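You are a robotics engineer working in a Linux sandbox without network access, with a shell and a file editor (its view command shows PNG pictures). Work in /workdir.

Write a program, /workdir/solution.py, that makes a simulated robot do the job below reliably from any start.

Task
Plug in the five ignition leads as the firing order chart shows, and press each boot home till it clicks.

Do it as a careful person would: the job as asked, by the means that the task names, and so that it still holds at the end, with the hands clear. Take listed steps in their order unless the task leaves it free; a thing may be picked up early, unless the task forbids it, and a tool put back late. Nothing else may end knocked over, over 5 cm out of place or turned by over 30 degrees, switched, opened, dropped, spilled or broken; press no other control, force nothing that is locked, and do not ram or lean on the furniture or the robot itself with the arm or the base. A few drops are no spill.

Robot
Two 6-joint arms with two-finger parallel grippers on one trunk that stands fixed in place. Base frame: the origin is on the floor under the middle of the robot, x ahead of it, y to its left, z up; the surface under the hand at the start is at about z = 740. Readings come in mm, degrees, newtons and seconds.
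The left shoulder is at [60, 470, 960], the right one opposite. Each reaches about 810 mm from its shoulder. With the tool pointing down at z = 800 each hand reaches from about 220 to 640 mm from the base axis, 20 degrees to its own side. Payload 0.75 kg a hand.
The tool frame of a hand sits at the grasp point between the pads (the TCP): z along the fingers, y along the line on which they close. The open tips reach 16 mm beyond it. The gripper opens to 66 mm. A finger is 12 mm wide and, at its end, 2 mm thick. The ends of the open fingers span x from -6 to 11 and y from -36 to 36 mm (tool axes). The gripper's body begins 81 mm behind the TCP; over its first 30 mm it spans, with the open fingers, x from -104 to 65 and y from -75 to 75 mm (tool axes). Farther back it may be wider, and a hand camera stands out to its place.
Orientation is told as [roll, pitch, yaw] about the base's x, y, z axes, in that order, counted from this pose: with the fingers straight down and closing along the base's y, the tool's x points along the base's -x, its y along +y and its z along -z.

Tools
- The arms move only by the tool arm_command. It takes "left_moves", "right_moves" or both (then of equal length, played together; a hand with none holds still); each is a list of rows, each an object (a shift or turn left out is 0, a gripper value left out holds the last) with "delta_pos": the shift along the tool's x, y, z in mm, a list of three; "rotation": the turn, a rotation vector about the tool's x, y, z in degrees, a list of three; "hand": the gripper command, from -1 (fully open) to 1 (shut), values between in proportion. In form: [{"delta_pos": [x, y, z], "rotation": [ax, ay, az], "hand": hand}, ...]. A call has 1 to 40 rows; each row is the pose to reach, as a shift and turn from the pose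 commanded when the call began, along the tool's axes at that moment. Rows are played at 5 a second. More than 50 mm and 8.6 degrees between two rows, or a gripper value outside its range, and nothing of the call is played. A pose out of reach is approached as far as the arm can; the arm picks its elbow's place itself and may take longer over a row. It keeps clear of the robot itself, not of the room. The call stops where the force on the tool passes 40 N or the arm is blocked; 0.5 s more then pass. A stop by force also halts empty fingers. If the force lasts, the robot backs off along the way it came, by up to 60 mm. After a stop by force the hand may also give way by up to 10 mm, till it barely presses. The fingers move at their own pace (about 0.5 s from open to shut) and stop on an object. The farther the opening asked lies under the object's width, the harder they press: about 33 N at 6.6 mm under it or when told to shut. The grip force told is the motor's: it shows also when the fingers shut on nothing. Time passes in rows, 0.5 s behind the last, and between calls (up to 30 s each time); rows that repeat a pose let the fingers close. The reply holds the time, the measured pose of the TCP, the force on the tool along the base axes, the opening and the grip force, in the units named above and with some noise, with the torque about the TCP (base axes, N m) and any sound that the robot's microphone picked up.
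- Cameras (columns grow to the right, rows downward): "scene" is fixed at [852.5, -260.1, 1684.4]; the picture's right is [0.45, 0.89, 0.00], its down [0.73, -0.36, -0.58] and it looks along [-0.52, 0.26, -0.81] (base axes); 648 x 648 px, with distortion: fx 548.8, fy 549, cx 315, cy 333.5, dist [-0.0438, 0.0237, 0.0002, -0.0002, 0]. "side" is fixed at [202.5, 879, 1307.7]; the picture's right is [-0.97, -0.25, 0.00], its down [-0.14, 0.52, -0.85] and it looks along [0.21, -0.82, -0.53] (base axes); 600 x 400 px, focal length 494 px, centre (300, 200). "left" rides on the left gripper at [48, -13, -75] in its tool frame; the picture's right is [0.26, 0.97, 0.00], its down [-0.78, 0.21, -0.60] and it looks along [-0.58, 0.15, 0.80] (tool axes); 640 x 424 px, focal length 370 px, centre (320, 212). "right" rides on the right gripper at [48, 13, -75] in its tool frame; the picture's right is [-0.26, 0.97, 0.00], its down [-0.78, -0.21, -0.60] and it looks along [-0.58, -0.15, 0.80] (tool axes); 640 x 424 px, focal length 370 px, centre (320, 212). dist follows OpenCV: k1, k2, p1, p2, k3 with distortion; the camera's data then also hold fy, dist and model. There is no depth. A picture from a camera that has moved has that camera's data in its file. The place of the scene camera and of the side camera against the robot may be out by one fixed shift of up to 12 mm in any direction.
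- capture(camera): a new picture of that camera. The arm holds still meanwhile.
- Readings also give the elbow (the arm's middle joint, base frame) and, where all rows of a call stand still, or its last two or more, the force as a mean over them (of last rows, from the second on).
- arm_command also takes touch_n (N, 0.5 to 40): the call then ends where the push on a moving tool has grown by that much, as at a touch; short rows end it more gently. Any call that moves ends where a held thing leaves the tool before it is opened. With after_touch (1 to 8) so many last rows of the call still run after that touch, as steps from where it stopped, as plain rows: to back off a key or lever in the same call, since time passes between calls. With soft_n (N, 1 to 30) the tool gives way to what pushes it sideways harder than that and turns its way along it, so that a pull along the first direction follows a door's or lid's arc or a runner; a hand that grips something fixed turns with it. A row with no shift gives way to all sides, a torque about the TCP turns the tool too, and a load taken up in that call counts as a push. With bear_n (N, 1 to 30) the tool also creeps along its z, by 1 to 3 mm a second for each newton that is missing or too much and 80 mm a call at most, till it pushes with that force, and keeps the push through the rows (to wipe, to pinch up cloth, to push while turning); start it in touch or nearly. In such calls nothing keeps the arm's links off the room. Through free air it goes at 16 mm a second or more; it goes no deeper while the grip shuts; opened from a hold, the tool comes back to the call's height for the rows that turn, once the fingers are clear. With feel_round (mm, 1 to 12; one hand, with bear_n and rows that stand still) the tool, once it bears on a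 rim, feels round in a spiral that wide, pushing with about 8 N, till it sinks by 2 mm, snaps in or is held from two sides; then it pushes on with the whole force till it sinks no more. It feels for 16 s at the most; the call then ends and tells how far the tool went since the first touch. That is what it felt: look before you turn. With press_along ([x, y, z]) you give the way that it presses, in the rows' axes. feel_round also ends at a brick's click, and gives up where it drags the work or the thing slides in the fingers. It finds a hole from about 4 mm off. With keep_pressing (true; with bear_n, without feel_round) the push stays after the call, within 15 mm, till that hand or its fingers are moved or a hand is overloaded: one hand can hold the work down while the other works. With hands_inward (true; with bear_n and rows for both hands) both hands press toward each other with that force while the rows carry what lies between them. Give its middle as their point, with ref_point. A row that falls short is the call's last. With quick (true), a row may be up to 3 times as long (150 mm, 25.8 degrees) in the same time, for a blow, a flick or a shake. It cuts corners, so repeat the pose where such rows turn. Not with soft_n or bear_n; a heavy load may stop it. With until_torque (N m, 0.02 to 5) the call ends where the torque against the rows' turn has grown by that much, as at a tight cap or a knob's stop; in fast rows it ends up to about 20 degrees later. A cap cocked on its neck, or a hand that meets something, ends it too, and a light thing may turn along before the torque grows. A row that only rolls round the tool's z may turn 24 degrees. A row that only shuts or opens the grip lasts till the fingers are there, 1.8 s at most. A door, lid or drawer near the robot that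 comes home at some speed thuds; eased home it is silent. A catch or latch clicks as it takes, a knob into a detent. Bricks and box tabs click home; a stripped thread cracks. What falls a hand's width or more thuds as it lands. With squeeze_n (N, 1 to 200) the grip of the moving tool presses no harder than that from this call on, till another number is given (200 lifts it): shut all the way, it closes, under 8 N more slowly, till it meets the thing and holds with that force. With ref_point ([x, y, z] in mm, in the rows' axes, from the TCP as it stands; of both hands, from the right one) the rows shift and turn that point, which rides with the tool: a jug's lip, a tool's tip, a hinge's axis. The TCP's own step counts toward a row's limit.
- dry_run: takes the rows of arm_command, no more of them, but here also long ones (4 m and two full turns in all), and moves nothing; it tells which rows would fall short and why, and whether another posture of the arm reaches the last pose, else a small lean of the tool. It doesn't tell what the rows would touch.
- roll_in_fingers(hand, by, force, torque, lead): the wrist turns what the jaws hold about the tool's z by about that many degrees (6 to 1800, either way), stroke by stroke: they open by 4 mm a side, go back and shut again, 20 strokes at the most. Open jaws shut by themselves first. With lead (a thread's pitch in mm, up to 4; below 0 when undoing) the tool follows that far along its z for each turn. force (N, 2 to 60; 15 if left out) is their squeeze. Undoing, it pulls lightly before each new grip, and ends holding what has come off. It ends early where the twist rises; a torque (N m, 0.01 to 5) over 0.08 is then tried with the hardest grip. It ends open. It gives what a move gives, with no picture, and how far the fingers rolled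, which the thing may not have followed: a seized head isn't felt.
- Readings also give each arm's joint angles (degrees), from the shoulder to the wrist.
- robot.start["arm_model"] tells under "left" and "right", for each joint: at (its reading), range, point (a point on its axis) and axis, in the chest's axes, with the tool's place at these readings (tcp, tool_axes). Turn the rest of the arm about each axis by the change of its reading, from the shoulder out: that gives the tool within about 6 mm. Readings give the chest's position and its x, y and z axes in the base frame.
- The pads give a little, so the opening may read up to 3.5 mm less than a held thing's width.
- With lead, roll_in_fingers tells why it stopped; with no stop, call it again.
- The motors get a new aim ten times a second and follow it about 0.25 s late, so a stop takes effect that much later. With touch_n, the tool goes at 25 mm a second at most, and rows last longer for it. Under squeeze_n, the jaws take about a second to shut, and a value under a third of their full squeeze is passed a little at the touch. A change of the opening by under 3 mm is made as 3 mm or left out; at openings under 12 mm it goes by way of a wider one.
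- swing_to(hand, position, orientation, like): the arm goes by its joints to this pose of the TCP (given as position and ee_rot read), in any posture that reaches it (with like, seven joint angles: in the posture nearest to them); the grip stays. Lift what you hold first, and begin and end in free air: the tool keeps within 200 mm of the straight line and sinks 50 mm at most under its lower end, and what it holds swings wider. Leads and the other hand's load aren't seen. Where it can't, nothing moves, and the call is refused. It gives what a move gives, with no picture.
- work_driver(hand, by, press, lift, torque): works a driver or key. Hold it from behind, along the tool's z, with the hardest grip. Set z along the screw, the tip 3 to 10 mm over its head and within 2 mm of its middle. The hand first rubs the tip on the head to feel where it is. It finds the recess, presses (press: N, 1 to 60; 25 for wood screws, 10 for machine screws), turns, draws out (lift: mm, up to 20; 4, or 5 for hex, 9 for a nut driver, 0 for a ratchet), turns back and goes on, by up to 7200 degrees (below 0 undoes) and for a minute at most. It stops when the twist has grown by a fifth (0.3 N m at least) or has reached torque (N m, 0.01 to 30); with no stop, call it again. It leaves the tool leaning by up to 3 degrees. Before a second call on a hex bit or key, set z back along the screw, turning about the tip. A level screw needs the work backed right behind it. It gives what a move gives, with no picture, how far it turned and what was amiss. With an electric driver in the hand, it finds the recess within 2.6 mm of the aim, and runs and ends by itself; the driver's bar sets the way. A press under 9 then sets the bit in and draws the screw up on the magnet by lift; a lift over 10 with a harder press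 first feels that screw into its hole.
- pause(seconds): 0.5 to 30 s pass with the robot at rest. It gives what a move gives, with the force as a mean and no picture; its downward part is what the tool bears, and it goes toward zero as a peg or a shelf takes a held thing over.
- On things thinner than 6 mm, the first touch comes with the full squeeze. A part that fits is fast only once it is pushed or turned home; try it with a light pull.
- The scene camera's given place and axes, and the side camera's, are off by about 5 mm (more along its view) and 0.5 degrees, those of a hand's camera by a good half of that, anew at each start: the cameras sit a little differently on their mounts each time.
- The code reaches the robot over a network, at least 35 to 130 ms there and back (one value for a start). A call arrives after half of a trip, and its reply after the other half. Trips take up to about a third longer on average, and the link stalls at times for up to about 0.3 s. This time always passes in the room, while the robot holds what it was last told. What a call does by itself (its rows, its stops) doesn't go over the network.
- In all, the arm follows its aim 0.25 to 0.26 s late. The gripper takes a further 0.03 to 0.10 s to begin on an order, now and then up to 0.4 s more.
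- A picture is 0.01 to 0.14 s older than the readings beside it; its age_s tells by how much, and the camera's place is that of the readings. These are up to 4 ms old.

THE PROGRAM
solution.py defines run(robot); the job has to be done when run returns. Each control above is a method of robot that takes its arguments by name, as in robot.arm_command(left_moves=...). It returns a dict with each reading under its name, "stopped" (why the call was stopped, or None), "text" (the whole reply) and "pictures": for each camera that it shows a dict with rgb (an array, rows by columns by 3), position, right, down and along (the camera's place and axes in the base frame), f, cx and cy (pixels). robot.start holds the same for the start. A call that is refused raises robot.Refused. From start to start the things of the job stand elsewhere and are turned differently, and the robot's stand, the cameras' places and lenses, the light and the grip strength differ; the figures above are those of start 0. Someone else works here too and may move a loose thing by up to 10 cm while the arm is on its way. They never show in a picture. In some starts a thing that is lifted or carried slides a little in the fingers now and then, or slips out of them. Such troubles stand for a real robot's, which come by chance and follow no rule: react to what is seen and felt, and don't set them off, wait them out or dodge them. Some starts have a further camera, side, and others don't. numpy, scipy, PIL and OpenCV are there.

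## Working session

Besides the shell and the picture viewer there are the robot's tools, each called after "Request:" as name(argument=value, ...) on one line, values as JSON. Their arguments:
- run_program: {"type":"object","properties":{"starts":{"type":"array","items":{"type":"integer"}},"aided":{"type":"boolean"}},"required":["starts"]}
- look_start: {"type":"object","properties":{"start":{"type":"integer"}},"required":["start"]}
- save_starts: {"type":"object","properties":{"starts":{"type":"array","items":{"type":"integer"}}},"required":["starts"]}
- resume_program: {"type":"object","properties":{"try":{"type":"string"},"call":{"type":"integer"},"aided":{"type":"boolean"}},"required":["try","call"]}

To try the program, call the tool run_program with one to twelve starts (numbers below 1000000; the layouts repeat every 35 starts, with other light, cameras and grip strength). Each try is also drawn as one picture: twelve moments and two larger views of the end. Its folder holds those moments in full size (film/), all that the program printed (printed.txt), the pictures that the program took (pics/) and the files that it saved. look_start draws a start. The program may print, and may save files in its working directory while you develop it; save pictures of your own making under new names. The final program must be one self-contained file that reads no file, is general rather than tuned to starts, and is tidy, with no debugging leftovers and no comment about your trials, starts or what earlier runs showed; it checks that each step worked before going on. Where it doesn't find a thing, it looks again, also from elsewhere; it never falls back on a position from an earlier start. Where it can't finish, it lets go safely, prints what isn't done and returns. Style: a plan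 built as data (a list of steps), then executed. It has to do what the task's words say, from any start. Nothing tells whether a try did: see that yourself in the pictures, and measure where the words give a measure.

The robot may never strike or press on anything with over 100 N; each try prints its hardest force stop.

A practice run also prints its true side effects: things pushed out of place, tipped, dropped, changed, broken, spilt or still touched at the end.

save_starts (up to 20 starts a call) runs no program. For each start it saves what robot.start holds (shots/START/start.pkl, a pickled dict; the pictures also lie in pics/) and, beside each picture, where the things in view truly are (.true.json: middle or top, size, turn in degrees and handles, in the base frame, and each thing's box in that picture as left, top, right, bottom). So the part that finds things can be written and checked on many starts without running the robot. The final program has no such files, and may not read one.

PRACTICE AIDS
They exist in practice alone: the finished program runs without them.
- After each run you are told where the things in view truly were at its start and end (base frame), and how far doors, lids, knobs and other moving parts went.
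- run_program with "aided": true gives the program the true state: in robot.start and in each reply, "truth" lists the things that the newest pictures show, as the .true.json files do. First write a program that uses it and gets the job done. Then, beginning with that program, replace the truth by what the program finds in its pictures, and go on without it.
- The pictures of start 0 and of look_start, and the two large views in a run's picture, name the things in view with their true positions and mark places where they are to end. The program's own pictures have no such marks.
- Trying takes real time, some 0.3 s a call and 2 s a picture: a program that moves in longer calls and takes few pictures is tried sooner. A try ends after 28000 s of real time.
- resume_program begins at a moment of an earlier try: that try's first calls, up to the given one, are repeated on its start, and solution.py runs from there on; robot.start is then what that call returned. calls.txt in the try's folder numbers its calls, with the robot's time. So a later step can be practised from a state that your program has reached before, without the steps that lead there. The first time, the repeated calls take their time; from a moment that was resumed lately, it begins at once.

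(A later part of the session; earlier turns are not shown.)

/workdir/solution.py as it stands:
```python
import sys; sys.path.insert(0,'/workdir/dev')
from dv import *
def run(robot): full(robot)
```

Request:
run_program(starts=[122,157,192,227,163,198,233,142,130,147])

```text
start 122: the program ran to its end; ended at 2019 s after 954 calls; force stops 0; side effects: none; picture: runs/064_start122/film.png
truly, at the start (base frame, mm): red ignition lead middle [531.0, 514.0, 744.0]; red short boot middle [405.0, 499.0, 748.0], turned 108.0 degrees; red long boot middle [410.0, 446.0, 749.0], turned 108.0 degrees; red ignition lead middle [498.0, 339.0, 746.0]; red short boot middle [374.0, 363.0, 748.0], turned 91.0 degrees; red long boot middle [363.0, 311.0, 749.0], turned 90.0 degrees; red ignition lead middle [442.0, -242.0, 744.0]; red short boot middle [326.0, -193.0, 748.0], turned 79.0 degrees; red long boot middle [304.0, -242.0, 749.0], turned 78.0 degrees; red ignition lead middle [477.0, -457.0, 744.0]; red short boot middle [382.0, -374.0, 748.0], turned 60.0 degrees; red long boot middle [346.0, -413.0, 749.0], turned 60.0 degrees; black ignition lead middle [268.0, 86.0, 744.0]; black short boot middle [263.0, 243.0, 748.0], turned 2.0 degrees; black short boot middle [274.0, -71.0, 748.0], turned -178.0 degrees
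truly, at the end (base frame, mm): red ignition lead middle [444.0, 98.0, 950.0]; red short boot middle [372.0, 84.0, 843.0], turned 89.0 degrees; red long boot middle [508.0, 93.0, 811.0], turned -84.0 degrees; red ignition lead middle [481.0, 435.0, 748.0]; red short boot middle [422.0, 598.0, 748.0], turned 30.0 degrees; red long boot middle [341.0, 327.0, 749.0], turned 113.0 degrees; red ignition lead middle [471.0, 70.0, 952.0]; red short boot middle [424.0, 136.0, 843.0], turned 105.0 degrees; red long boot middle [508.0, 8.0, 811.0], turned 81.0 degrees; red ignition lead middle [468.0, 1.0, 949.0]; red short boot middle [424.0, 84.0, 843.0], turned 108.0 degrees; red long boot middle [508.0, -78.0, 811.0], turned 90.0 degrees; black ignition lead middle [396.0, 40.0, 931.0]; black short boot middle [398.0, 110.0, 843.0], turned -16.0 degrees; black short boot middle [398.0, -40.0, 863.0], turned 142.0 degrees; firing order chart middle [669.0, 200.0, 873.0], turned -80.0 degrees

start 157: the program ran to its end; ended at 1179 s after 614 calls; force stops 0; side effects: none; picture: runs/064_start157/film.png
truly, at the start (base frame, mm): red ignition lead middle [531.0, 514.0, 744.0]; red short boot middle [405.0, 499.0, 748.0], turned 108.0 degrees; red long boot middle [410.0, 446.0, 749.0], turned 108.0 degrees; red ignition lead middle [498.0, 339.0, 746.0]; red short boot middle [374.0, 363.0, 748.0], turned 91.0 degrees; red long boot middle [363.0, 311.0, 749.0], turned 90.0 degrees; red ignition lead middle [442.0, -242.0, 744.0]; red short boot middle [326.0, -193.0, 748.0], turned 79.0 degrees; red long boot middle [304.0, -242.0, 749.0], turned 78.0 degrees; red ignition lead middle [477.0, -457.0, 744.0]; red short boot middle [382.0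, -374.0, 748.0], turned 60.0 degrees; red long boot middle [346.0, -413.0, 749.0], turned 60.0 degrees; black ignition lead middle [268.0, 86.0, 744.0]; black short boot middle [263.0, 243.0, 748.0], turned 2.0 degrees; black short boot middle [274.0, -71.0, 748.0], turned -178.0 degrees; firing order chart middle [668.0, 144.0, 874.0], turned -89.0 degrees
truly, at the end (base frame, mm): red ignition lead middle [444.0, 160.0, 942.0]; red short boot middle [372.0, 136.0, 843.0], turned -105.0 degrees; red long boot middle [508.0, 178.0, 811.0], turned -53.0 degrees; red ignition lead middle [448.0, 108.0, 946.0]; red short boot middle [372.0, 84.0, 843.0], turned 137.0 degrees; red long boot middle [508.0, 93.0, 812.0], turned -82.0 degrees; red ignition lead middle [478.0, 73.0, 953.0]; red short boot middle [424.0, 136.0, 843.0], turned 41.0 degrees; red long boot middle [508.0, 7.0, 811.0], turned 96.0 degrees; red ignition lead middle [478.0, 4.0, 951.0]; red short boot middle [424.0, 84.0, 843.0], turned 33.0 degrees; red long boot middle [508.0, -78.0, 811.0], turned 88.0 degrees; black ignition lead middle [395.0, 40.0, 931.0]; black short boot middle [398.0, 110.0, 844.0], turned -15.0 degrees; black short boot middle [398.0, -40.0, 863.0], turned 136.0 degrees

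start 192: the program ran to its end; ended at 1037 s after 546 calls; force stops 0; side effects: none; picture: runs/064_start192/film.png
truly, at the start (base frame, mm): red ignition lead middle [531.0, 514.0, 744.0]; red short boot middle [405.0, 499.0, 748.0], turned 108.0 degrees; red long boot middle [410.0, 446.0, 749.0], turned 108.0 degrees; red ignition lead middle [498.0, 339.0, 746.0]; red short boot middle [374.0, 363.0, 748.0], turned 91.0 degrees; red long boot middle [363.0, 311.0, 749.0], turned 90.0 degrees; red ignition lead middle [442.0, -242.0, 744.0]; red short boot middle [326.0, -193.0, 748.0], turned 79.0 degrees; red long boot middle [304.0, -242.0, 749.0], turned 78.0 degrees; red ignition lead middle [477.0, -457.0, 744.0]; red short boot middle [382.0, -374.0, 748.0], turned 60.0 degrees; red long boot middle [346.0, -413.0, 749.0], turned 60.0 degrees; black ignition lead middle [268.0, 86.0, 744.0]; black short boot middle [263.0, 243.0, 748.0], turned 2.0 degrees; black short boot middle [274.0, -71.0, 748.0], turned -178.0 degrees
truly, at the end (base frame, mm): red ignition lead middle [443.0, 153.0, 947.0]; red short boot middle [372.0, 136.0, 843.0], turned -159.0 degrees; red long boot middle [508.0, 178.0, 812.0], turned -53.0 degrees; red ignition lead middle [444.0, 104.0, 944.0]; red short boot middle [372.0, 84.0, 843.0], turned -176.0 degrees; red long boot middle [508.0, 93.0, 811.0], turned -83.0 degrees; red ignition lead middle [472.0, 69.0, 952.0]; red short boot middle [424.0, 136.0, 843.0], turned 114.0 degrees; red long boot middle [508.0, 7.0, 811.0], turned 97.0 degrees; red ignition lead middle [476.0, 4.0, 951.0]; red short boot middle [424.0, 84.0, 843.0], turned 46.0 degrees; red long boot middle [508.0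, -78.0, 811.0], turned 90.0 degrees; black ignition lead middle [395.0, 40.0, 931.0]; black short boot middle [398.0, 110.0, 843.0], turned -16.0 degrees; black short boot middle [398.0, -40.0, 863.0], turned 139.0 degrees

start 227: the program ran to its end; ended at 1065 s after 587 calls; force stops 0; side effects: none; picture: runs/064_start227/film.png
truly, at the start (base frame, mm): red ignition lead middle [531.0, 514.0, 744.0]; red short boot middle [405.0, 499.0, 748.0], turned 108.0 degrees; red long boot middle [410.0, 446.0, 749.0], turned 108.0 degrees; red ignition lead middle [498.0, 339.0, 746.0]; red short boot middle [374.0, 363.0, 748.0], turned 91.0 degrees; red long boot middle [363.0, 311.0, 749.0], turned 90.0 degrees; red ignition lead middle [442.0, -242.0, 744.0]; red short boot middle [326.0, -193.0, 748.0], turned 79.0 degrees; red long boot middle [304.0, -242.0, 749.0], turned 78.0 degrees; red ignition lead middle [477.0, -457.0, 744.0]; red short boot middle [382.0, -374.0, 748.0], turned 60.0 degrees; red long boot middle [346.0, -413.0, 749.0], turned 60.0 degrees; black ignition lead middle [268.0, 86.0, 744.0]; black short boot middle [263.0, 243.0, 748.0], turned 2.0 degrees; black short boot middle [274.0, -71.0, 748.0], turned -178.0 degrees; firing order chart middle [668.0, 144.0, 874.0], turned -89.0 degrees
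truly, at the end (base frame, mm): red ignition lead middle [440.0, 163.0, 943.0]; red short boot middle [372.0, 136.0, 843.0], turned -131.0 degrees; red long boot middle [508.0, 178.0, 811.0], turned -53.0 degrees; red ignition lead middle [446.0, 110.0, 944.0]; red short boot middle [372.0, 84.0, 843.0], turned 144.0 degrees; red long boot middle [508.0, 93.0, 811.0], turned -82.0 degrees; red ignition lead middle [477.0, 73.0, 953.0]; red short boot middle [424.0, 136.0, 843.0], turned 42.0 degrees; red long boot middle [508.0, 7.0, 811.0], turned 97.0 degrees; red ignition lead middle [472.0, 3.0, 950.0]; red short boot middle [424.0, 84.0, 843.0], turned 84.0 degrees; red long boot middle [508.0, -78.0, 811.0], turned 89.0 degrees; black ignition lead middle [398.0, 42.0, 930.0]; black short boot middle [398.0, 110.0, 843.0], turned -16.0 degrees; black short boot middle [398.0, -40.0, 863.0], turned 63.0 degrees

start 163: the program ran to its end; ended at 910 s after 470 calls; force stops 0; side effects: none; picture: runs/064_start163/film.png
truly, at the start (base frame, mm): red ignition lead middle [476.0, 381.0, 744.0]; red short boot middle [355.0, 344.0, 748.0], turned 119.0 degrees; red long boot middle [369.0, 293.0, 749.0], turned 118.0 degrees; red ignition lead middle [408.0, 282.0, 745.0]; red short boot middle [288.0, 266.0, 748.0], turned 103.0 degrees; red long boot middle [288.0, 213.0, 749.0], turned 102.0 degrees; red ignition lead middle [496.0, -314.0, 747.0]; red short boot middle [378.0, -271.0, 748.0], turned 80.0 degrees; red long boot middle [358.0, -319.0, 749.0], turned 83.0 degrees; red ignition lead middle [389.0, -480.0, 744.0]; red short boot middle [278.0, -419.0, 748.0], turned 73.0 degrees; red long boot middle [251.0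, -466.0, 749.0], turned 72.0 degrees; black ignition lead middle [240.0, -135.0, 744.0]; black short boot middle [239.0, 22.0, 748.0], turned 0.0 degrees; black short boot middle [241.0, -292.0, 748.0], turned -180.0 degrees; firing order chart middle [667.0, -108.0, 873.0], turned -89.0 degrees
truly, at the end (base frame, mm): red ignition lead middle [436.0, 70.0, 943.0]; red short boot middle [372.0, 36.0, 843.0], turned -151.0 degrees; red long boot middle [508.0, 78.0, 812.0], turned -52.0 degrees; red ignition lead middle [434.0, -11.0, 943.0]; red short boot middle [372.0, -16.0, 843.0], turned -168.0 degrees; red long boot middle [508.0, -7.0, 811.0], turned -68.0 degrees; red ignition lead middle [470.0, -93.0, 951.0]; red short boot middle [424.0, -16.0, 843.0], turned 71.0 degrees; red long boot middle [508.0, -178.0, 811.0], turned 81.0 degrees; red ignition lead middle [474.0, -31.0, 953.0]; red short boot middle [424.0, 36.0, 843.0], turned 34.0 degrees; red long boot middle [508.0, -93.0, 811.0], turned 83.0 degrees; black ignition lead middle [401.0, -59.0, 931.0]; black short boot middle [398.0, 10.0, 843.0], turned 14.0 degrees; black short boot middle [398.0, -140.0, 863.0], turned 76.0 degrees

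start 198: the program ran to its end; ended at 963 s after 507 calls; force stops 0; side effects: none; picture: runs/064_start198/film.png
truly, at the start (base frame, mm): red ignition lead middle [476.0, 381.0, 744.0]; red short boot middle [355.0, 344.0, 748.0], turned 119.0 degrees; red long boot middle [369.0, 293.0, 749.0], turned 118.0 degrees; red ignition lead middle [408.0, 282.0, 745.0]; red short boot middle [288.0, 266.0, 748.0], turned 103.0 degrees; red long boot middle [288.0, 213.0, 749.0], turned 102.0 degrees; red ignition lead middle [496.0, -314.0, 747.0]; red short boot middle [378.0, -271.0, 748.0], turned 80.0 degrees; red long boot middle [358.0, -319.0, 749.0], turned 83.0 degrees; red ignition lead middle [389.0, -480.0, 744.0]; red short boot middle [278.0, -419.0, 748.0], turned 73.0 degrees; red long boot middle [251.0, -466.0, 749.0], turned 72.0 degrees; black ignition lead middle [240.0, -135.0, 744.0]; black short boot middle [239.0, 22.0, 748.0], turned 0.0 degrees; black short boot middle [241.0, -292.0, 748.0], turned -180.0 degrees
truly, at the end (base frame, mm): red ignition lead middle [435.0, 73.0, 943.0]; red short boot middle [372.0, 36.0, 843.0], turned -173.0 degrees; red long boot middle [508.0, 78.0, 811.0], turned -52.0 degrees; red ignition lead middle [434.0, -11.0, 943.0]; red short boot middle [372.0, -16.0, 843.0], turned -167.0 degrees; red long boot middle [508.0, -7.0, 811.0], turned -67.0 degrees; red ignition lead middle [471.0, -93.0, 951.0]; red short boot middle [424.0, -16.0, 843.0], turned 53.0 degrees; red long boot middle [508.0, -178.0, 811.0], turned 79.0 degrees; red ignition lead middle [474.0, -31.0, 954.0]; red short boot middle [424.0, 36.0, 843.0], turned 36.0 degrees; red long boot middle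 [508.0, -93.0, 812.0], turned 82.0 degrees; black ignition lead middle [401.0, -61.0, 932.0]; black short boot middle [398.0, 10.0, 843.0], turned -50.0 degrees; black short boot middle [398.0, -140.0, 863.0], turned 78.0 degrees

start 233: the program ran to its end; ended at 965 s after 524 calls; force stops 0; side effects: none; picture: runs/064_start233/film.png
truly, at the start (base frame, mm): red ignition lead middle [476.0, 381.0, 744.0]; red short boot middle [355.0, 344.0, 748.0], turned 119.0 degrees; red long boot middle [369.0, 293.0, 749.0], turned 118.0 degrees; red ignition lead middle [408.0, 282.0, 745.0]; red short boot middle [288.0, 266.0, 748.0], turned 103.0 degrees; red long boot middle [288.0, 213.0, 749.0], turned 102.0 degrees; red ignition lead middle [496.0, -314.0, 747.0]; red short boot middle [378.0, -271.0, 748.0], turned 80.0 degrees; red long boot middle [358.0, -319.0, 749.0], turned 83.0 degrees; red ignition lead middle [389.0, -480.0, 744.0]; red short boot middle [278.0, -419.0, 748.0], turned 73.0 degrees; red long boot middle [251.0, -466.0, 749.0], turned 72.0 degrees; black ignition lead middle [240.0, -135.0, 744.0]; black short boot middle [239.0, 22.0, 748.0], turned 0.0 degrees; black short boot middle [241.0, -292.0, 748.0], turned -180.0 degrees
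truly, at the end (base frame, mm): red ignition lead middle [435.0, 72.0, 943.0]; red short boot middle [372.0, 36.0, 843.0], turned -167.0 degrees; red long boot middle [508.0, 78.0, 811.0], turned -53.0 degrees; red ignition lead middle [434.0, -12.0, 944.0]; red short boot middle [372.0, -16.0, 843.0], turned 161.0 degrees; red long boot middle [508.0, -7.0, 811.0], turned -67.0 degrees; red ignition lead middle [470.0, -25.0, 953.0]; red short boot middle [424.0, 36.0, 843.0], turned 65.0 degrees; red long boot middle [508.0, -93.0, 811.0], turned 82.0 degrees; red ignition lead middle [471.0, -100.0, 950.0]; red short boot middle [424.0, -16.0, 843.0], turned 101.0 degrees; red long boot middle [508.0, -177.0, 811.0], turned 82.0 degrees; black ignition lead middle [401.0, -62.0, 931.0]; black short boot middle [398.0, 10.0, 843.0], turned -11.0 degrees; black short boot middle [398.0, -140.0, 863.0], turned 87.0 degrees

start 142: the program ran to its end; ended at 964 s after 526 calls; force stops 0; side effects: none; picture: runs/064_start142/film.png
truly, at the start (base frame, mm): red ignition lead middle [531.0, 412.0, 744.0]; red short boot middle [404.0, 417.0, 748.0], turned 99.0 degrees; red long boot middle [401.0, 364.0, 749.0], turned 99.0 degrees; red ignition lead middle [504.0, 182.0, 748.0]; red short boot middle [404.0, 256.0, 748.0], turned 62.0 degrees; red long boot middle [369.0, 216.0, 749.0], turned 62.0 degrees; red ignition lead middle [568.0, -313.0, 744.0]; red short boot middle [443.0, -307.0, 748.0], turned 103.0 degrees; red long boot middle [443.0, -360.0, 749.0], turned 102.0 degrees; red ignition lead middle [476.0, -422.0, 744.0]; red short boot middle [356.0, -383.0, 748.0], turned 84.0 degrees; red long boot middle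 [338.0, -433.0, 749.0], turned 83.0 degrees; black ignition lead middle [296.0, -149.0, 744.0]; black short boot middle [304.0, 8.0, 748.0], turned -3.0 degrees; black short boot middle [287.0, -306.0, 748.0], turned 177.0 degrees; firing order chart middle [745.0, -170.0, 873.0], turned -88.0 degrees
truly, at the end (base frame, mm): red ignition lead middle [485.0, 73.0, 942.0]; red short boot middle [422.0, 36.0, 843.0], turned -167.0 degrees; red long boot middle [558.0, 78.0, 811.0], turned -52.0 degrees; red ignition lead middle [535.0, -94.0, 949.0]; red short boot middle [474.0, -16.0, 843.0], turned 7.0 degrees; red long boot middle [558.0, -177.0, 812.0], turned 70.0 degrees; red ignition lead middle [491.0, 18.0, 945.0]; red short boot middle [422.0, -16.0, 843.0], turned 61.0 degrees; red long boot middle [558.0, -7.0, 811.0], turned -109.0 degrees; red ignition lead middle [524.0, -29.0, 953.0]; red short boot middle [474.0, 36.0, 843.0], turned 86.0 degrees; red long boot middle [558.0, -92.0, 811.0], turned 82.0 degrees; black ignition lead middle [452.0, -63.0, 931.0]; black short boot middle [448.0, 10.0, 843.0], turned 0.0 degrees; black short boot middle [448.0, -140.0, 863.0], turned 46.0 degrees

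start 130: the program ran to its end; ended at 852 s after 480 calls; force stops 0; side effects: none; picture: runs/064_start130/film.png
truly, at the start (base frame, mm): red ignition lead middle [598.0, 362.0, 745.0]; red short boot middle [472.0, 381.0, 748.0], turned 94.0 degrees; red long boot middle [465.0, 339.0, 749.0], turned 78.0 degrees; red ignition lead middle [533.0, 286.0, 746.0]; red short boot middle [416.0, 253.0, 748.0], turned 119.0 degrees; red long boot middle [419.0, 202.0, 749.0], turned 117.0 degrees; red ignition lead middle [555.0, -343.0, 744.0]; red short boot middle [440.0, -289.0, 748.0], turned 76.0 degrees; red long boot middle [417.0, -336.0, 749.0], turned 76.0 degrees; red ignition lead middle [509.0, -430.0, 744.0]; red short boot middle [383.0, -412.0, 748.0], turned 93.0 degrees; red long boot middle [374.0, -464.0, 749.0], turned 93.0 degrees; black ignition lead middle [334.0, 20.0, 744.0]; black short boot middle [311.0, 175.0, 748.0], turned 9.0 degrees; black short boot middle [358.0, -136.0, 748.0], turned -172.0 degrees; firing order chart middle [751.0, 57.0, 873.0], turned -82.0 degrees
truly, at the end (base frame, mm): red ignition lead middle [496.0, 59.0, 954.0]; red short boot middle [422.0, 36.0, 843.0], turned 138.0 degrees; red long boot middle [558.0, 78.0, 811.0], turned 128.0 degrees; red ignition lead middle [537.0, -96.0, 948.0]; red short boot middle [474.0, -16.0, 843.0], turned 4.0 degrees; red long boot middle [558.0, -178.0, 811.0], turned 51.0 degrees; red ignition lead middle [528.0, -26.0, 953.0]; red short boot middle [474.0, 36.0, 843.0], turned 65.0 degrees; red long boot middle [558.0, -92.0, 811.0], turned 82.0 degrees; red ignition lead middle [492.0, 16.0, 946.0]; red short boot middle [422.0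, -16.0, 843.0], turned 60.0 degrees; red long boot middle [558.0, -7.0, 811.0], turned -92.0 degrees; black ignition lead middle [451.0, -62.0, 931.0]; black short boot middle [448.0, 10.0, 843.0], turned 0.0 degrees; black short boot middle [448.0, -140.0, 863.0], turned 65.0 degrees

start 147: the program ran to its end; ended at 1011 s after 533 calls; force stops 0; side effects: none; picture: runs/064_start147/film.png
truly, at the start (base frame, mm): red ignition lead middle [550.0, 439.0, 744.0]; red short boot middle [429.0, 400.0, 748.0], turned 119.0 degrees; red long boot middle [444.0, 349.0, 749.0], turned 119.0 degrees; red ignition lead middle [530.0, 174.0, 744.0]; red short boot middle [429.0, 220.0, 748.0], turned 56.0 degrees; red long boot middle [390.0, 184.0, 749.0], turned 56.0 degrees; red ignition lead middle [510.0, -365.0, 744.0]; red short boot middle [408.0, -289.0, 748.0], turned 65.0 degrees; red long boot middle [375.0, -332.0, 749.0], turned 65.0 degrees; red ignition lead middle [546.0, -492.0, 744.0]; red short boot middle [456.0, -402.0, 748.0], turned 57.0 degrees; red long boot middle [418.0, -439.0, 749.0], turned 56.0 degrees; black ignition lead middle [363.0, -73.0, 744.0]; black short boot middle [372.0, 84.0, 748.0], turned -3.0 degrees; black short boot middle [355.0, -230.0, 748.0], turned 177.0 degrees
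truly, at the end (base frame, mm): red ignition lead middle [493.0, -13.0, 946.0]; red short boot middle [422.0, -16.0, 843.0], turned -130.0 degrees; red long boot middle [558.0, -7.0, 811.0], turned -60.0 degrees; red ignition lead middle [488.0, 34.0, 945.0]; red short boot middle [422.0, 36.0, 843.0], turned -150.0 degrees; red long boot middle [558.0, 78.0, 811.0], turned 102.0 degrees; red ignition lead middle [525.0, -27.0, 953.0]; red short boot middle [474.0, 36.0, 843.0], turned 65.0 degrees; red long boot middle [558.0, -93.0, 812.0], turned 82.0 degrees; red ignition lead middle [520.0, -99.0, 950.0]; red short boot middle [474.0, -16.0, 843.0], turned 93.0 degrees; red long boot middle [558.0, -177.0, 811.0], turned 75.0 degrees; black ignition lead middle [457.0, -62.0, 931.0]; black short boot middle [448.0, 10.0, 843.0], turned 0.0 degrees; black short boot middle [448.0, -140.0, 863.0], turned 42.0 degrees
```

```bash
cd /workdir && cp dev/final.py solution.py; grep -v "push [0-9]\|^v[0-9]*@[0-9]* cal\|^drawn\|engine \|hold \|pressed\|ways \|sides\|hang " runs/064_start122/log.txt | cut -c1-220 | sed -n '1,170p'
```

```text
== the left arm calibrate call 2 t=6 cpu=3
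route ['left'] 1 0 82.39
route ['left'] 1 0 79.43
route ['left'] 1 0 55.21
route ['left'] 1 11 82.71
route ['left'] 1 0 104.56
route ['left'] 1 0 79.10
route ['left'] 1 0 113.80
== the right arm calibrate call 22 t=42 cpu=6
route ['right'] 1 0 132.72
route ['right'] 1 0 77.85
route ['right'] 1 0 60.55
route ['right'] 1 11 83.79
route ['right'] 1 0 47.73
route ['right'] 1 0 146.51
== the chart find_chart call 39 t=74 cpu=8
chart [172. 32.3 6.3] 1.08 0.50
== the order choose_order call 39 t=74 cpu=12
order [[('left', 'tower 3', 15.0, 55), ('right', 'well 3', 75.0, 49)], [('left', 'tower 4', 7.5, 55), ('right', 'well 4', 67.5, 49)], [('right', 'tower 2', 22.5, 55), ('left', 'well 2', -105.0, 49)], [('right', 'coil', 3
== the hands clear_hands call 39 t=74 cpu=30
== red lead 3 fetch call 39 t=74 cpu=30
route ['right'] 1 0 74.00
v11@41 survey right 40 [(1.0, 1.0, [ -80.79, -354.56, 9.26]), (1.0, 1.0, [ -39.55, -529.66, 9.26])]
route ['right'] 1 0 69.19
v12@43 refind [-0.65 -0.2 -0. -0.17 1.16 -0.37] [1.0]
v13@45 refind [-0.31 -0.1 -0. -0.43 -0.09 -0.51] [0.9]
grasp Grasp(angle=np.int64(49), roll=0, bite=7.5, opening=34.0)
width 16.3
== red lead 3 join call 48 t=109 cpu=30
route ['right'] 1 0 69.71
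route ['right'] 1 0 71.73
route ['right'] 1 62 151.18
route ['left'] 1 0 109.76
route ['right'] 1 29 176.93
route ['left'] 1 39 61.43
route ['left'] 1 39 94.91
route ['left'] 1 0 75.55
v17@62 refind [ 0.02 0.13 -0. 0.17 0.62 -0.56] [0.89]
v18@66 refind [ 0.25 -0.15 0. 0.06 0.04 -0. ] [0.85]
v19@69 refind [ 0.24 0.13 -0. 0.21 0.08 0.11] [0.79]
width 15.5
== red lead 3 approach call 70 t=159 cpu=37
route ['right', 'left'] 2 123 223.34
== red lead 3 plug call 74 t=173 cpu=41
  [99 arm_command] {'heard': 'snap'}
route ['left'] 1 0 125.32
== red lead 3 press_home call 103 t=212 cpu=41
== red lead 3 plug call 103 t=212 cpu=41
red lead 3: the boot has slid in the right hand
== the hands clear_hands call 106 t=215 cpu=42
== red lead 3 press_home call 106 t=215 cpu=42
== red lead 3 approach call 106 t=215 cpu=42
route ['right'] 1 0 31.93
== red lead 3 plug call 108 t=218 cpu=42
  [131 arm_command] {'heard': 'snap'}
route ['right'] 3 9 190.84
== red lead 3 press_home call 135 t=259 cpu=42
== red lead 4 fetch call 135 t=259 cpu=42
route ['right'] 1 0 74.00
v27@137 survey right 40 [(1.0, 1.0, [ -39.42, -529.91, 9.07])]
route ['right'] 1 0 95.17
v28@139 refind [-0.6 -0.4 -0. 0.39 1.31 -0.51] [1.0]
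v29@142 refind [-0.29 -0.06 -0. -0.06 0.17 -0.03] [0.9]
grasp Grasp(angle=np.int64(49), roll=0, bite=7.5, opening=34.0)
width 16.3
== red lead 4 join call 145 t=274 cpu=43
route ['right'] 1 0 70.44
route ['right'] 1 0 69.84
route ['right'] 1 62 173.13
route ['left'] 1 0 109.73
route ['right'] 1 29 178.97
route ['left'] 1 39 60.07
route ['left'] 1 39 104.77
route ['left'] 1 62 73.81
v33@159 refind [ 1.14 0.13 0. -0. -0.94 0.89] [0.95]
v34@162 refind [-0.3 0.09 -0. 0.49 0.09 0.34] [0.96]
v35@164 refind [ 0.84 0.06 0. 0.27 0.34 -0.06] [0.82]
width 15.1
== red lead 4 approach call 165 t=322 cpu=50
route ['right', 'left'] 2 123 209.07
== red lead 4 plug call 169 t=335 cpu=53
  [196 arm_command] {'heard': 'snap'}
route ['left'] 1 12 156.74
== red lead 4 press_home call 200 t=378 cpu=54
== red lead 4 plug call 200 t=378 cpu=54
  [225 arm_command] {'heard': 'snap'}
route ['right'] 1 0 142.26
== red lead 4 press_home call 229 t=418 cpu=54
== red lead 2 fetch call 229 t=418 cpu=54
route ['left'] 1 0 47.68
v41@231 survey left 40 [(1.0, 0.99, [-20.54, 201.72, 8.06]), (0.91, 0.58, [ 27.73, 341.97, 6.95])]
route ['left'] 1 0 45.78
v42@233 pinch 162 10.64
route ['left'] 1 0 34.72
v43@235 outer False [([-22.46, 253.37, 8.61], 0.61, np.False_), ([-22.19, 253.18, 8.48], 0.82, np.False_)]
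route ['left'] 1 0 67.96
v44@237 refind [ 0.94 -0.32 -0. 0.39 0.19 -1.35] [1.0]
v45@239 refind [-0.18 -0.06 -0. 0.26 -0.18 -0.28] [0.89]
grasp Grasp(angle=np.int64(55), roll=0, bite=7.5, opening=34.0)
width 14.5
route ['right'] 2 63 195.01
chart held 15 78 [ 1.01 -0.53 -2.13] [11.14 8.51 -0.15]
chart held 15 78 [ 0.84 -0.73 -2.37] [1. 0.91 3.7 ]
chart held 15 78 [ 0.2 -0.88 -2.55] [ 9.95 10.32 10.44]
chart held 15 78 [-0.88 -1.92 -2.83] [ 8.46 10.11 14.63]
  [260 arm_command] {'stopped': 'stopped in row 7 (left hand): the arm was blocked; the commanded pose is now the measured one'}
red lead 2: the left arm was stopped: stopped in row 7 (left hand): the arm was blocked; the commanded pose is now the measured one
== the hands clear_hands call 262 t=478 cpu=57
route ['left'] 1 0 111.96
route ['right'] 1 0 170.41
== red lead 3 press_home call 268 t=496 cpu=57
== red lead 3 press_home call 268 t=496 cpu=57
== red lead 4 press_home call 268 t=496 cpu=57
== red lead 4 press_home call 268 t=496 cpu=57
== red lead 2 fetch call 268 t=496 cpu=57
route ['left'] 1 0 47.69
v46@270 survey left 40 [(1.0, 0.73, [ -7.66, 213.15, 7.46])]
route ['left'] 1 0 66.88
v47@272 route ['left'] 1 0 94.49
route ['right'] 1 0 119.55
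v48@275 chart [170.7 82.7 6.3] 1.72 0.23
route ['right'] 1 0 114.88
route ['left'] 1 0 51.51
v49@278 pinch 165 10.94
route ['left'] 1 0 32.58
v50@280 outer False []
route ['left'] 1 0 68.07
v51@282 refind [ 3.22 -0.26 0. 0.82 2.44 0.91] [1.0]
v52@285 refind [-0.39 -0.04 -0. 0.12 -0.62 -0.14] [0.96]
grasp Grasp(angle=np.int64(49), roll=0, bite=7.5, opening=34.0)
width 16.3
red lead 2: the lead lies against the chart, and the chart cannot be held
== the hands clear_hands call 292 t=538 cpu=59
route ['left'] 1 0 74.66
== red lead 3 press_home call 294 t=543 cpu=59
== red lead 3 press_home call 294 t=543 cpu=59
== red lead 4 press_home call 294 t=543 cpu=59
== red lead 4 press_home call 294 t=543 cpu=59
== red lead 2 fetch call 294 t=543 cpu=59
route ['left'] 1 0 47.69
v53@296 survey left 40 [(0.38, 0.85, [-24.36, 218.4 , 6.8 ])]
route ['left'] 1 0 47.74
route ['right'] 1 0 74.01
v54@299 survey right 14 []
route ['right'] 1 0 74.01
route ['left'] 1 0 36.37
v55@302 survey left 40 [(0.91, 0.79, [ 30.47, 347.93, 7.08])]
route ['left'] 1 0 83.59
v56@304 refind [ 7.13 -0.64 0. 0.8 1.76 0.81] [1.0]
v57@306 refind [-0.28 -0.06 -0. -0.03 -0.3 -0.05] [0.96]
grasp Grasp(angle=np.int64(49), roll=0, bite=7.5, opening=34.0)
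width 16.3
== red lead 2 join call 309 t=568 cpu=60
route ['left'] 1 0 46.42
route ['left'] 1 0 71.32
route ['left'] 1 62 211.88
route ['right'] 1 0 108.92
route ['left'] 1 0 22.69
route ['right'] 1 39 59.02
route ['right'] 1 39 92.86
route ['left'] 1 0 38.60
route ['right'] 1 39 92.85
route ['right'] 1 39 91.97
route ['left'] 1 0 149.02
route ['right'] 1 39 92.65
route ['right'] 1 39 92.89
route ['right'] 1 62 65.31
v65@335 refind [-0.65 -0.15 0. 0.52 3.72 -0.36] [0.69, 0.66]
v66@338 refind [-1.8 -0.07 -0. 0.24 2.35 -0.43] [0.59, 0.52]
v67@341 refind [-1.01 0.08 -0. 0.18 2.27 -0.47] [0.54, 0.26]
```

View /workdir/runs/064_start122/film.png

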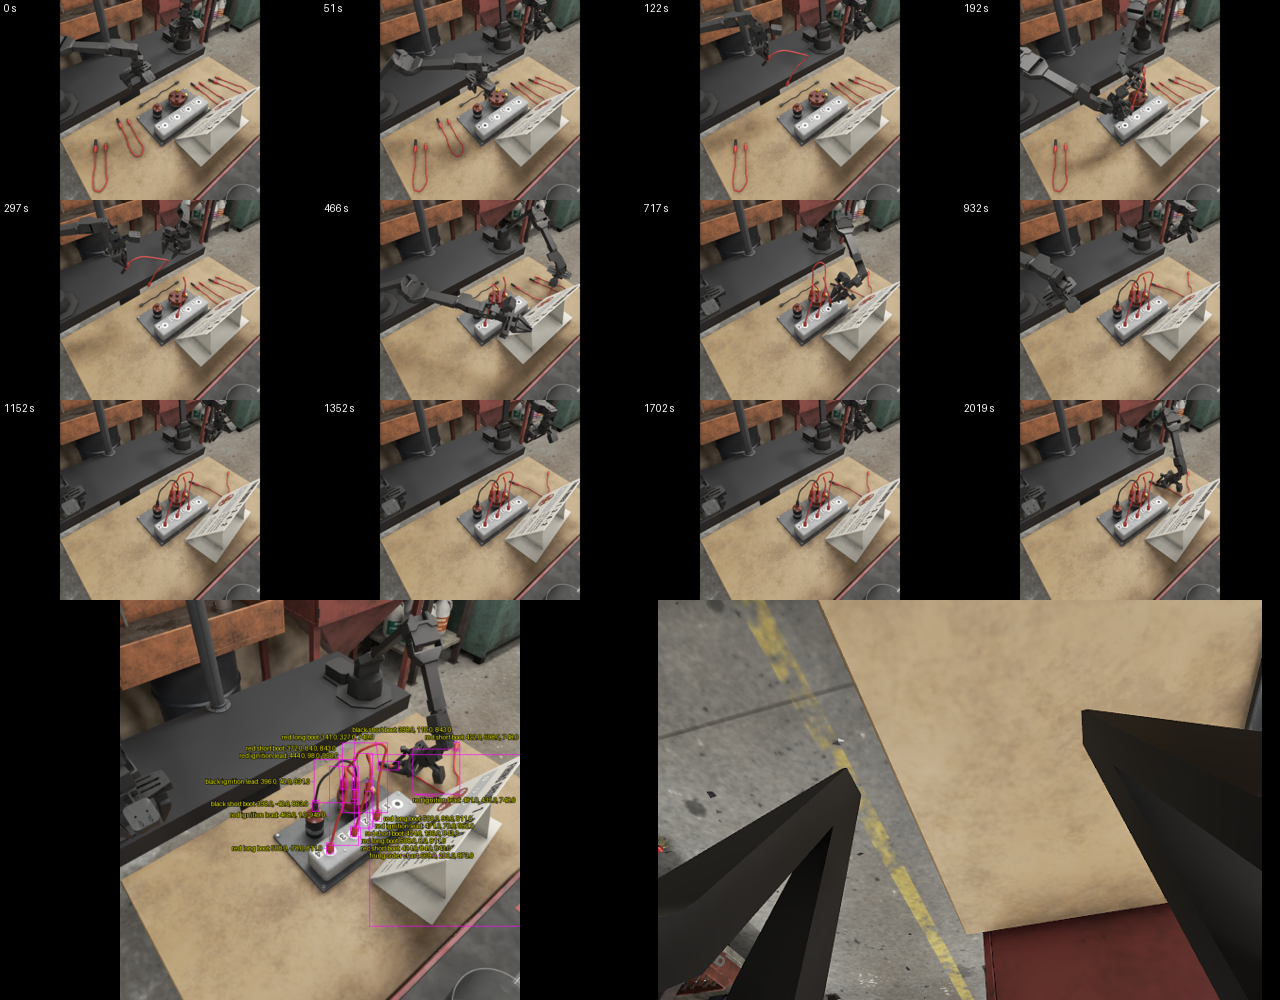

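```bash
cd /workdir && for s in 122 157 192 227 163 198 233 142 130 147; do echo "--- $s"; grep -a "^drawn\|chart held\|pinch \|outer \|chart \[\|^red lead\|^black\|^the \|stopped" runs/064_start$s/log.txt | cut -c1-170 | head -32; done
```

```text
--- 122
chart [172. 32.3 6.3] 1.08 0.50
red lead 3: the boot has slid in the right hand
v42@233 pinch 162 10.64
v43@235 outer False [([-22.46, 253.37, 8.61], 0.61, np.False_), ([-22.19, 253.18, 8.48], 0.82, np.False_)]
chart held 15 78 [ 1.01 -0.53 -2.13] [11.14 8.51 -0.15]
chart held 15 78 [ 0.84 -0.73 -2.37] [1. 0.91 3.7 ]
chart held 15 78 [ 0.2 -0.88 -2.55] [ 9.95 10.32 10.44]
chart held 15 78 [-0.88 -1.92 -2.83] [ 8.46 10.11 14.63]
drawn [118.24 425.52 30.87] [-1.92 1.45 0.43] [ 5. -1.2 -2.4] [ 326.62 -162.07 274.67] [ 4.9 8.1 15.6]
drawn [114.71 435.57 32.46] [-2.5 6.11 -1.16] [-1.5 -1. -1.2] [ 326.59 -162.12 274.69] [ 4.5 6.7 15.5]
drawn [112.46 443.04 31.26] [-4.37 13.34 0.04] [ 2.5 -4. -2.7] [ 326.68 -162.32 274.79] [ 3.7 5.8 15.3]
drawn [111.68 448.72 32.12] [-7.71 22.37 -0.82] [ 3.6 -6.5 -1.4] [ 326.8 -162.46 274.78] [ 3.5 6.2 14.8]
drawn [110.68 454.79 32.03] [-10.82 31. -0.73] [ 2.9 -9.3 -0.6] [ 326.58 -162.21 274.99] [ 2.6 5.2 15.2]
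drawn [107.87 470.06 31.41] [-12.14 30.44 -0.11] [ 5.1 -8.9 -0.9] [ 324.84 -159.54 275.38] [ 2.4 5. 15.5]
drawn [105.74 481.25 32.39] [-14.12 33.95 -1.09] [ 6.1 -10.7 -0.4] [ 323.27 -157.13 275.48] [ 1.1 5.2 13.7]
drawn [101.63 495.06 29.29] [-14.13 34.85 2.01] [ 3.6 -10.9 -1.6] [ 320.41 -152.79 275.59] [ 1.7 5.8 15.4]
drawn [100.81 507.79 31.25] [-17.43 36.83 0.05] [ 9. -11.9 -0.7] [ 318.65 -150.19 275.58] [-0.1 5.3 14.1]
drawn [ 96.68 517.8 28.85] [-17.41 41.52 2.45] [ 6.1 -14.3 -1.8] [ 316.66 -147.06 275.59] [ 1.3 7.1 14.1]
drawn [ 98.82 522.31 27.9 ] [-23.67 51.72 3.4 ] [ 7.6 -18.1 -0.6] [ 316.19 -146.49 275.68] [ 1.5 7.5 14. ]
  [260 arm_command] {'stopped': 'stopped in row 7 (left hand): the arm was blocked; the commanded pose is now the measured one'}
red lead 2: the left arm was stopped: stopped in row 7 (left hand): the arm was blocked; the commanded pose is now the measured one
v48@275 chart [170.7 82.7 6.3] 1.72 0.23
v49@278 pinch 165 10.94
v50@280 outer False []
red lead 2: the lead lies against the chart, and the chart cannot be held
red lead 2: the boot has slid in the left hand
v96@512 chart [170. 77. 6.3] 4.28 0.24
v97@515 pinch 165 10.04
v98@517 outer False []
red lead 1: the lead lies against the chart, and the chart cannot be held
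v108@549 chart [176.3 70.7 6.3] 9.84 0.29
v109@552 pinch 165 8.95
--- 157
chart [172. 31.6 6.3] 1.35 0.49
v39@251 pinch 162 11.60
v40@253 outer False [([-22.34, 253.25, 8.85], 0.73, np.False_), ([-22.19, 253.11, 8.66], 0.86, np.False_)]
chart held 15 78 [ 0.02 -1.78 -1.45] [13.24 14.29 -0.18]
chart held 15 78 [ 0.26 -2.08 -1.68] [11.46 12.11 5.55]
chart held 15 78 [-0.99 -3.68 -2.07] [ 9.12 11.09 10.97]
chart held 15 78 [-2.37 -4.31 -2.55] [ 5.62 10.03 14.36]
drawn [113.05 425.67 31.92] [ 2.25 0.57 -0.62] [-0.1 -0.5 -1.2] [ 326.07 -164.2 275.05] [ 0.2 3.6 14. ]
drawn [113.43 434.65 30.52] [-2.25 6.3 0.78] [ 4. -2.3 -1. ] [ 326.07 -164.2 275.05] [ 0.9 2.6 14.6]
drawn [111.66 442.15 31.61] [-4.6 13.51 -0.31] [ 5.6 -5.5 -1.5] [ 326.07 -164.4 275.06] [-0.1 2.6 14.3]
drawn [109.94 446.81 31.95] [-7. 23.56 -0.65] [ 4.1 -7.5 -0.6] [ 326.07 -164.5 275.16] [-0.6 2.1 15. ]
drawn [107.4 451.96 31.78] [-8.58 33.11 -0.48] [ 3.3 -9.3 -0.3] [ 325.97 -164.4 275.26] [-0.8 2.2 15.4]
drawn [104.16 468.39 30.66] [-9.45 31.39 0.64] [ 4.1 -10. -1.5] [ 324.36 -161.73 275.76] [-0.9 3.2 13.8]
drawn [102.85 478.78 31.27] [-12.25 35.7 0.03] [ -2. -10.9 0.6] [ 323.11 -159.56 275.55] [-0.5 2.9 14.8]
drawn [ 99.99 494.21 29.64] [-13.52 34.98 1.66] [ 5.4 -11.3 -0.7] [ 320.13 -155.07 275.76] [-0.5 4.4 15.7]
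drawn [ 98.71 504.1 32.26] [-16.35 39.8 -0.96] [ 1.2 -13.8 1.7] [ 319.06 -153.48 275.96] [-1.1 4.5 14.7]
drawn [ 95.2 518.1 30.17] [-16.96 40.5 1.13] [ 0.2 -14.9 0.6] [ 316.15 -149.28 275.76] [-1.2 4.5 14.4]
drawn [ 72.08 574.13 30.84] [ 2.05 -0.83 0.46] [-4.4 0.4 -1.7] [ 318.09 -151.98 275.95] [-1.9 4.1 14.8]
  [491 arm_command] {'stopped': 'stopped in row 5 (left hand): the held thing left the tool; the commanded pose is now the measured one'}
red lead 1: the boot slipped out of the left hand
--- 192
chart [172. 32.3 6.3] 1.08 0.47
v39@227 pinch 162 10.73
v40@229 outer False [([-22.54, 252.74, 9.61], 0.86, np.False_), ([-22.58, 252.88, 9.57], 0.93, np.False_)]
chart held 15 75 [-1.59 0.71 -0.71] [17.8 13.5 1.29]
chart held 15 75 [-2.46 0.35 -1.1 ] [0.17 1.39 4.72]
chart held 15 75 [-2.73 0.53 -1.36] [ 7.04 8.07 11.16]
chart held 15 75 [-3.2 -0.93 -1.35] [ 0.71 4.01 14.18]
drawn [116.8 427.59 31.43] [-0.47 -0.63 -0.13] [ 4.1 -0.4 -1.5] [ 324.82 -160.4 276.03] [-3.8 1.6 14.6]
drawn [114.42 436.26 30.92] [-2.21 5.41 0.38] [ 7.2 -2.9 -2.1] [ 324.93 -160.63 276.01] [-3.2 1.4 14.5]
drawn [111.87 443.82 31.14] [-3.78 12.56 0.16] [ 8.8 -4.2 -2.3] [ 324.93 -160.52 276.01] [-2.7 2. 14.7]
drawn [109.42 451.59 31.07] [-5.44 19.5 0.23] [ 6.8 -6. -1.2] [ 324.93 -160.63 276.01] [-2.9 1.4 15.1]
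drawn [109.53 456.46 31.9 ] [-9.67 29.33 -0.6 ] [ 7.4 -8.9 -1.5] [ 324.93 -160.72 276.11] [-2.6 2.1 14.8]
drawn [105.89 468.28 30.22] [-10.15 32.22 1.08] [ 4.3 -10.4 -2.3] [ 324.04 -159.22 276.51] [-2.7 1.7 15.1]
drawn [104.62 481.48 31.68] [-13.01 33.73 -0.38] [ 8.2 -10.8 -1.7] [ 322.44 -156.6 277. ] [-5.1 0.5 13.2]
drawn [101.39 492.91 28.72] [-13.89 37. 2.58] [ 11.8 -13.2 -3.4] [ 320.17 -153.4 277. ] [-4.9 1.5 13.9]
drawn [ 98.58 509.07 32.8 ] [-15.2 35.55 -1.5 ] [ 5.2 -11.9 0.5] [ 317.58 -149.36 277.2 ] [-4.2 1.5 14.9]
drawn [ 80.02 563.83 35.24] [-0.76 -4.51 -3.94] [2.6 2.3 1.2] [ 316.58 -147.94 277.02] [-5.2 1.6 14.8]
v45@269 chart [167. 49.3 6.3] -0.67 0.22
v46@272 pinch 165 0.0
--- 227
chart [172. 32.3 6.3] 1.08 0.51
v40@241 pinch 162 9.69
v41@243 outer False [([-22.73, 252.89, 9.17], 0.72, np.False_), ([-22.32, 253.01, 8.62], 0.86, np.False_)]
chart held 15 78 [-2.21 0.05 0.1 ] [14.23 11.89 0.4 ]
chart held 15 78 [-1.02 -2.65 -1.41] [-1.71 -1.34 4.05]
chart held 15 78 [-1.22 -2.39 -1.78] [-4.83 -1.1 8.85]
chart held 15 78 [-1.74 -2.57 -2.25] [-4.35 0.88 13.06]
drawn [116.66 427.57 28.62] [-0.34 -0.6 2.68] [ 8.2 -1. -3.3] [ 326.04 -162.57 275.47] [-3.5 1.9 13.5]
drawn [113.12 435.91 29.05] [-0.92 5.77 2.25] [ 3.9 -1.7 -2. ] [ 326.04 -162.67 275.47] [-3.4 1.9 13.3]
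drawn [109.87 444.06 29.16] [-1.78 12.32 2.14] [ 2.7 -4. -1.7] [ 326.07 -162.72 275.45] [-3.1 1.9 14.1]
drawn [109.45 452.14 29.37] [-5.48 18.95 1.93] [ 7.9 -5.5 -2.2] [ 325.97 -162.52 275.45] [-3.2 2.3 13.8]
drawn [107.32 461.19 28.78] [-7.47 24.6 2.52] [ 0.1 -7.7 -1.6] [ 325.66 -162.12 275.35] [-3.6 1.6 13.5]
drawn [105.79 466.25 28.6 ] [-10.05 34.25 2.7 ] [ 8.5 -11.4 -2.4] [ 325.45 -161.88 275.46] [-3.7 2.5 13.6]
drawn [102.52 484.36 31.38] [-10.91 30.84 -0.08] [-2. -9.9 -0.6] [ 323.33 -159.31 275.65] [-5.7 1.5 13.4]
drawn [ 99.91 496.43 30.12] [-12.41 33.48 1.18] [ -2.4 -10.4 -0.2] [ 322.02 -156.34 275.86] [-4.3 1.5 13.7]
drawn [ 99.06 506.7 30.86] [-15.68 37.91 0.44] [ 3.7 -11.3 0.7] [ 320.37 -154.04 275.66] [-4.8 1.6 14.4]
drawn [ 77.17 561.8 29.12] [ 2.09 -2.47 2.18] [-5.6 -0.6 -0.8] [ 318.39 -150.69 275.86] [-4. 2.2 14.4]
v46@284 chart [175.7 50.6 6.3] -2.24 0.22
v47@287 pinch 165 0.0
--- 163
chart [ 170.7 -120. 6.3] 1.08 0.51
v26@125 pinch 114 10.62
v27@127 outer False [([ -18.28, -282.21, 7.76], 0.62, np.False_), ([ -18.68, -281.71, 8.23], 0.74, np.False_)]
chart held 70 78 [-0.02 0.2 -0.1 ] [ 15.62 -15.13 0.89]
chart held 70 78 [-0.44 0.42 -0.38] [ 10.94 -10.97 6.36]
chart held 70 78 [-0.19 1.37 -0.01] [ 0.49 -3.06 10.77]
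chart held 70 78 [-0.95 2.11 -0.28] [ 7.24 -11.04 15.47]
drawn [ 122.27 -518.56 32.43] [ 0.67 3.89 -1.13] [-1.5 -0.6 0. ] [319.13 25.57 277.05] [ 4.5 -10.2 15.8]
drawn [ 118.46 -529.79 32.74] [ 0.36 0.42 -1.44] [-2.6 0.1 0.2] [319.23 25.78 277.03] [ 3.3 -8.6 15.5]
drawn [ 116.05 -539.26 33.13] [-1.34 -4.82 -1.83] [ 0.7 1.7 -0.5] [319.23 25.89 277.03] [ 2.6 -8.2 15.3]
drawn [ 113.39 -546.8 33.21] [ -2.8 -11.99 -1.91] [ 0.9 4.1 -1. ] [319.32 25.56 277.13] [ 1.7 -6.9 15.9]
drawn [ 111.17 -554.96 32.91] [ -4.7 -18.53 -1.61] [ 2. 6.2 -2.3] [319.41 25.76 277.33] [ 0.1 -5.8 15.1]
drawn [ 110.41 -558.58 32.96] [ -8.06 -29.61 -1.66] [ 5.9 9. -1.8] [319.41 25.75 277.43] [ 0.3 -6. 15.8]
drawn [ 109.64 -565.57 33.01] [-11.41 -37.33 -1.71] [ 7.2 11.9 -1.8] [319.21 25.55 277.73] [ 0.8 -5.7 15. ]
drawn [ 91.72 -620.81 31.3 ] [ 2.4 3.2 -0. ] [-3.2 -0.3 -1.4] [321.79 29.72 276.9 ] [ 3.1 -6.5 15.2]
drawn [ 89.56 -634.42 32.19] [ 0.44 2.11 -0.89] [ 0.5 -1.5 -1.5] [321.79 29.83 276.9 ] [ 0.8 -4.7 14.8]
drawn [ 85.56 -649.54 33.25] [ 0.32 2.51 -1.95] [ 0. -0.2 -1.1] [321.88 29.82 276.9 ] [ 1.7 -3.8 15.1]
--- 198
chart [ 171.4 -120. 6.3] 1.08 0.49
v26@137 pinch 114 10.56
v27@139 outer False [([ -19.18, -281.46, 9.82], 0.78, np.False_), ([ -18.98, -281.85, 9.54], 0.87, np.False_)]
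chart held 70 78 [-1.05 -0.91 -0.31] [ 15.29 -15.39 0.25]
chart held 70 78 [-0.62 -0.68 -0.37] [ 5.89 -6.46 6.35]
chart held 70 78 [-1.3 -0.36 -0.83] [ 2.16 -5.66 10.28]
chart held 70 78 [-1.58 1.51 -0.37] [-4.19 0.73 13.57]
drawn [ 124.79 -519.99 30.65] [-1.15 5.33 0.65] [ 2.5 0.1 -2.1] [319.14 24.47 277.25] [-5.7 1. 14.1]
drawn [ 120.42 -529.21 32.48] [-0.9 -0.17 -1.18] [-5.4 0.2 -0.3] [319.15 24.59 277.23] [-5.3 0.3 13.5]
drawn [ 118.88 -541.12 33.56] [-3.47 -2.96 -2.26] [-4.6 0.9 0.7] [319.15 24.59 277.23] [-4.7 1.1 13.3]
drawn [ 116.23 -549.46 33.16] [-4.94 -9.33 -1.86] [ 6.2 3.7 -1.6] [319.23 24.66 277.23] [-5.4 0.1 14. ]
drawn [ 112.17 -553.11 32.2 ] [ -5. -20.38 -0.9 ] [-6.3 4.4 -0.1] [319.23 24.76 277.23] [-4. 0.6 14.3]
drawn [ 111.85 -557.95 31.6 ] [ -8.8 -30.25 -0.3 ] [ 6.8 9.8 -2.6] [319.02 24.44 277.35] [-4.5 -0.6 14.4]
drawn [ 109.8 -564.29 32.57] [-10.87 -38.62 -1.27] [ 0.6 11.1 -1. ] [318.55 23.66 277.74] [-5.6 -0.4 14.5]
drawn [ 106.5 -577.13 31.63] [-11.68 -40.48 -0.33] [ 2.5 12.1 -1.5] [315.5 18.9 278.06] [-4.1 -2. 14.6]
drawn [ 106.09 -585.04 29.77] [-15.39 -47.28 1.53] [11.2 14.3 -2.7] [314.65 17.72 278.67] [-10.6 3. 12.7]
drawn [ 82.34 -650.72 29.01] [4.24 3.7 2.29] [-3.3 -1.1 -1.3] [323.81 31.06 276.52] [-8.7 5.2 13.3]
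--- 233
chart [ 171.4 -120. 6.3] 0.79 0.52
v13@46 pinch 114 11.88
v14@48 outer False [([ -18.87, -281.94, 9.05], 0.59, np.False_), ([ -14.49, -281.99, 7.15], 0.22, np.False_)]
chart held 25 75 [0.7 0.49 0.12] [11.67 -9.94 3.71]
chart held 25 75 [ 0.62 0.83 -0.11] [ 6.17 -5.66 7.03]
chart held 25 75 [ 0.01 1.18 -0.44] [ 0.51 -4.49 12.65]
chart held 25 75 [-0.04 1.63 -0.85] [-5.04 -1.6 18.32]
drawn [ 122.78 -516.74 30.65] [-0.17 2.05 0.65] [ 9.4 0.7 -3. ] [321.35 68.92 276.5 ] [-4. -3.3 18.6]
drawn [ 118.89 -528.99 30.7 ] [-0.39 -0.4 0.6 ] [ 7.2 1.2 -2.9] [321.45 69.12 276.5 ] [-3.6 -2.7 18.9]
drawn [ 113.71 -539.41 30.74] [ 0.67 -4.69 0.56] [-1.5 0.5 -2.7] [321.54 69.21 276.5 ] [-4.3 -3. 18.4]
drawn [ 111.69 -548.68 30.93] [ -1.43 -10.12 0.37] [-5.6 2.4 -0.8] [321.63 69.8 276.91] [-3.7 -2.3 20.1]
drawn [ 111.67 -553.53 31.06] [ -5.52 -19.98 0.24] [ 6.8 5.8 -2.2] [321.72 70.1 277.01] [-3.9 -3.3 19.6]
drawn [ 109.9 -558.04 30.73] [ -7.87 -30.17 0.57] [ 6.2 8.9 -3.1] [321.82 70.3 277.12] [-4.1 -3.3 18.3]
drawn [ 109.11 -566.34 30.86] [-11.2 -36.58 0.44] [ 4. 11.3 -1.7] [321.43 69.71 277.01] [-3.8 -3.5 18.3]
drawn [ 93.91 -619.74 32.39] [-0.12 2.12 -1.09] [ 1.3 0.6 -0.6] [321.24 69.41 277.11] [-0.9 -4.6 19.3]
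drawn [ 88.58 -633.17 30.57] [1.09 0.84 0.73] [ 6. -0.3 -2.1] [321.24 69.51 277.11] [-2.3 -3.3 19. ]
drawn [ 85.32 -647.97 30.65] [0.23 0.93 0.65] [ 6.2 0.2 -2.3] [321.34 69.51 277.01] [-2.9 -3.6 19.9]
black lead: the boot has slid in the left hand
--- 142
chart [ 198.7 -182.3 6.3] 1.6 0.52
v25@125 pinch 165 54.47
v26@127 outer False [([ -4.21, -315.84, 9.21], 0.77, np.False_), ([ -4.65, -316. , 8.23], 0.79, np.False_)]
red lead 4: the lead lies against the chart, and the chart cannot be held
v61@336 chart [ 198. -182.3 6.3] 1.32 0.25
v62@338 pinch 165 16.74
v63@340 outer False [([ -9.47, -365.39, 9.13], 0.87, np.False_), ([ -9.25, -365.76, 8.5 ], 0.97, np.False_)]
red lead 2: the lead lies against the chart, and the chart cannot be held
v68@359 chart [ 198. -182.3 6.3] 1.32 0.24
--- 130
chart [205.7 34.4 6.3] 7.60 0.46
v26@131 pinch 165 0.0
v69@396 pinch 165 0.0
--- 147
chart [181.4 -46.7 6.3] -3.04 0.47
v71@399 pinch 45 0.0
red lead 1: the boot sat badly in the left hand
```

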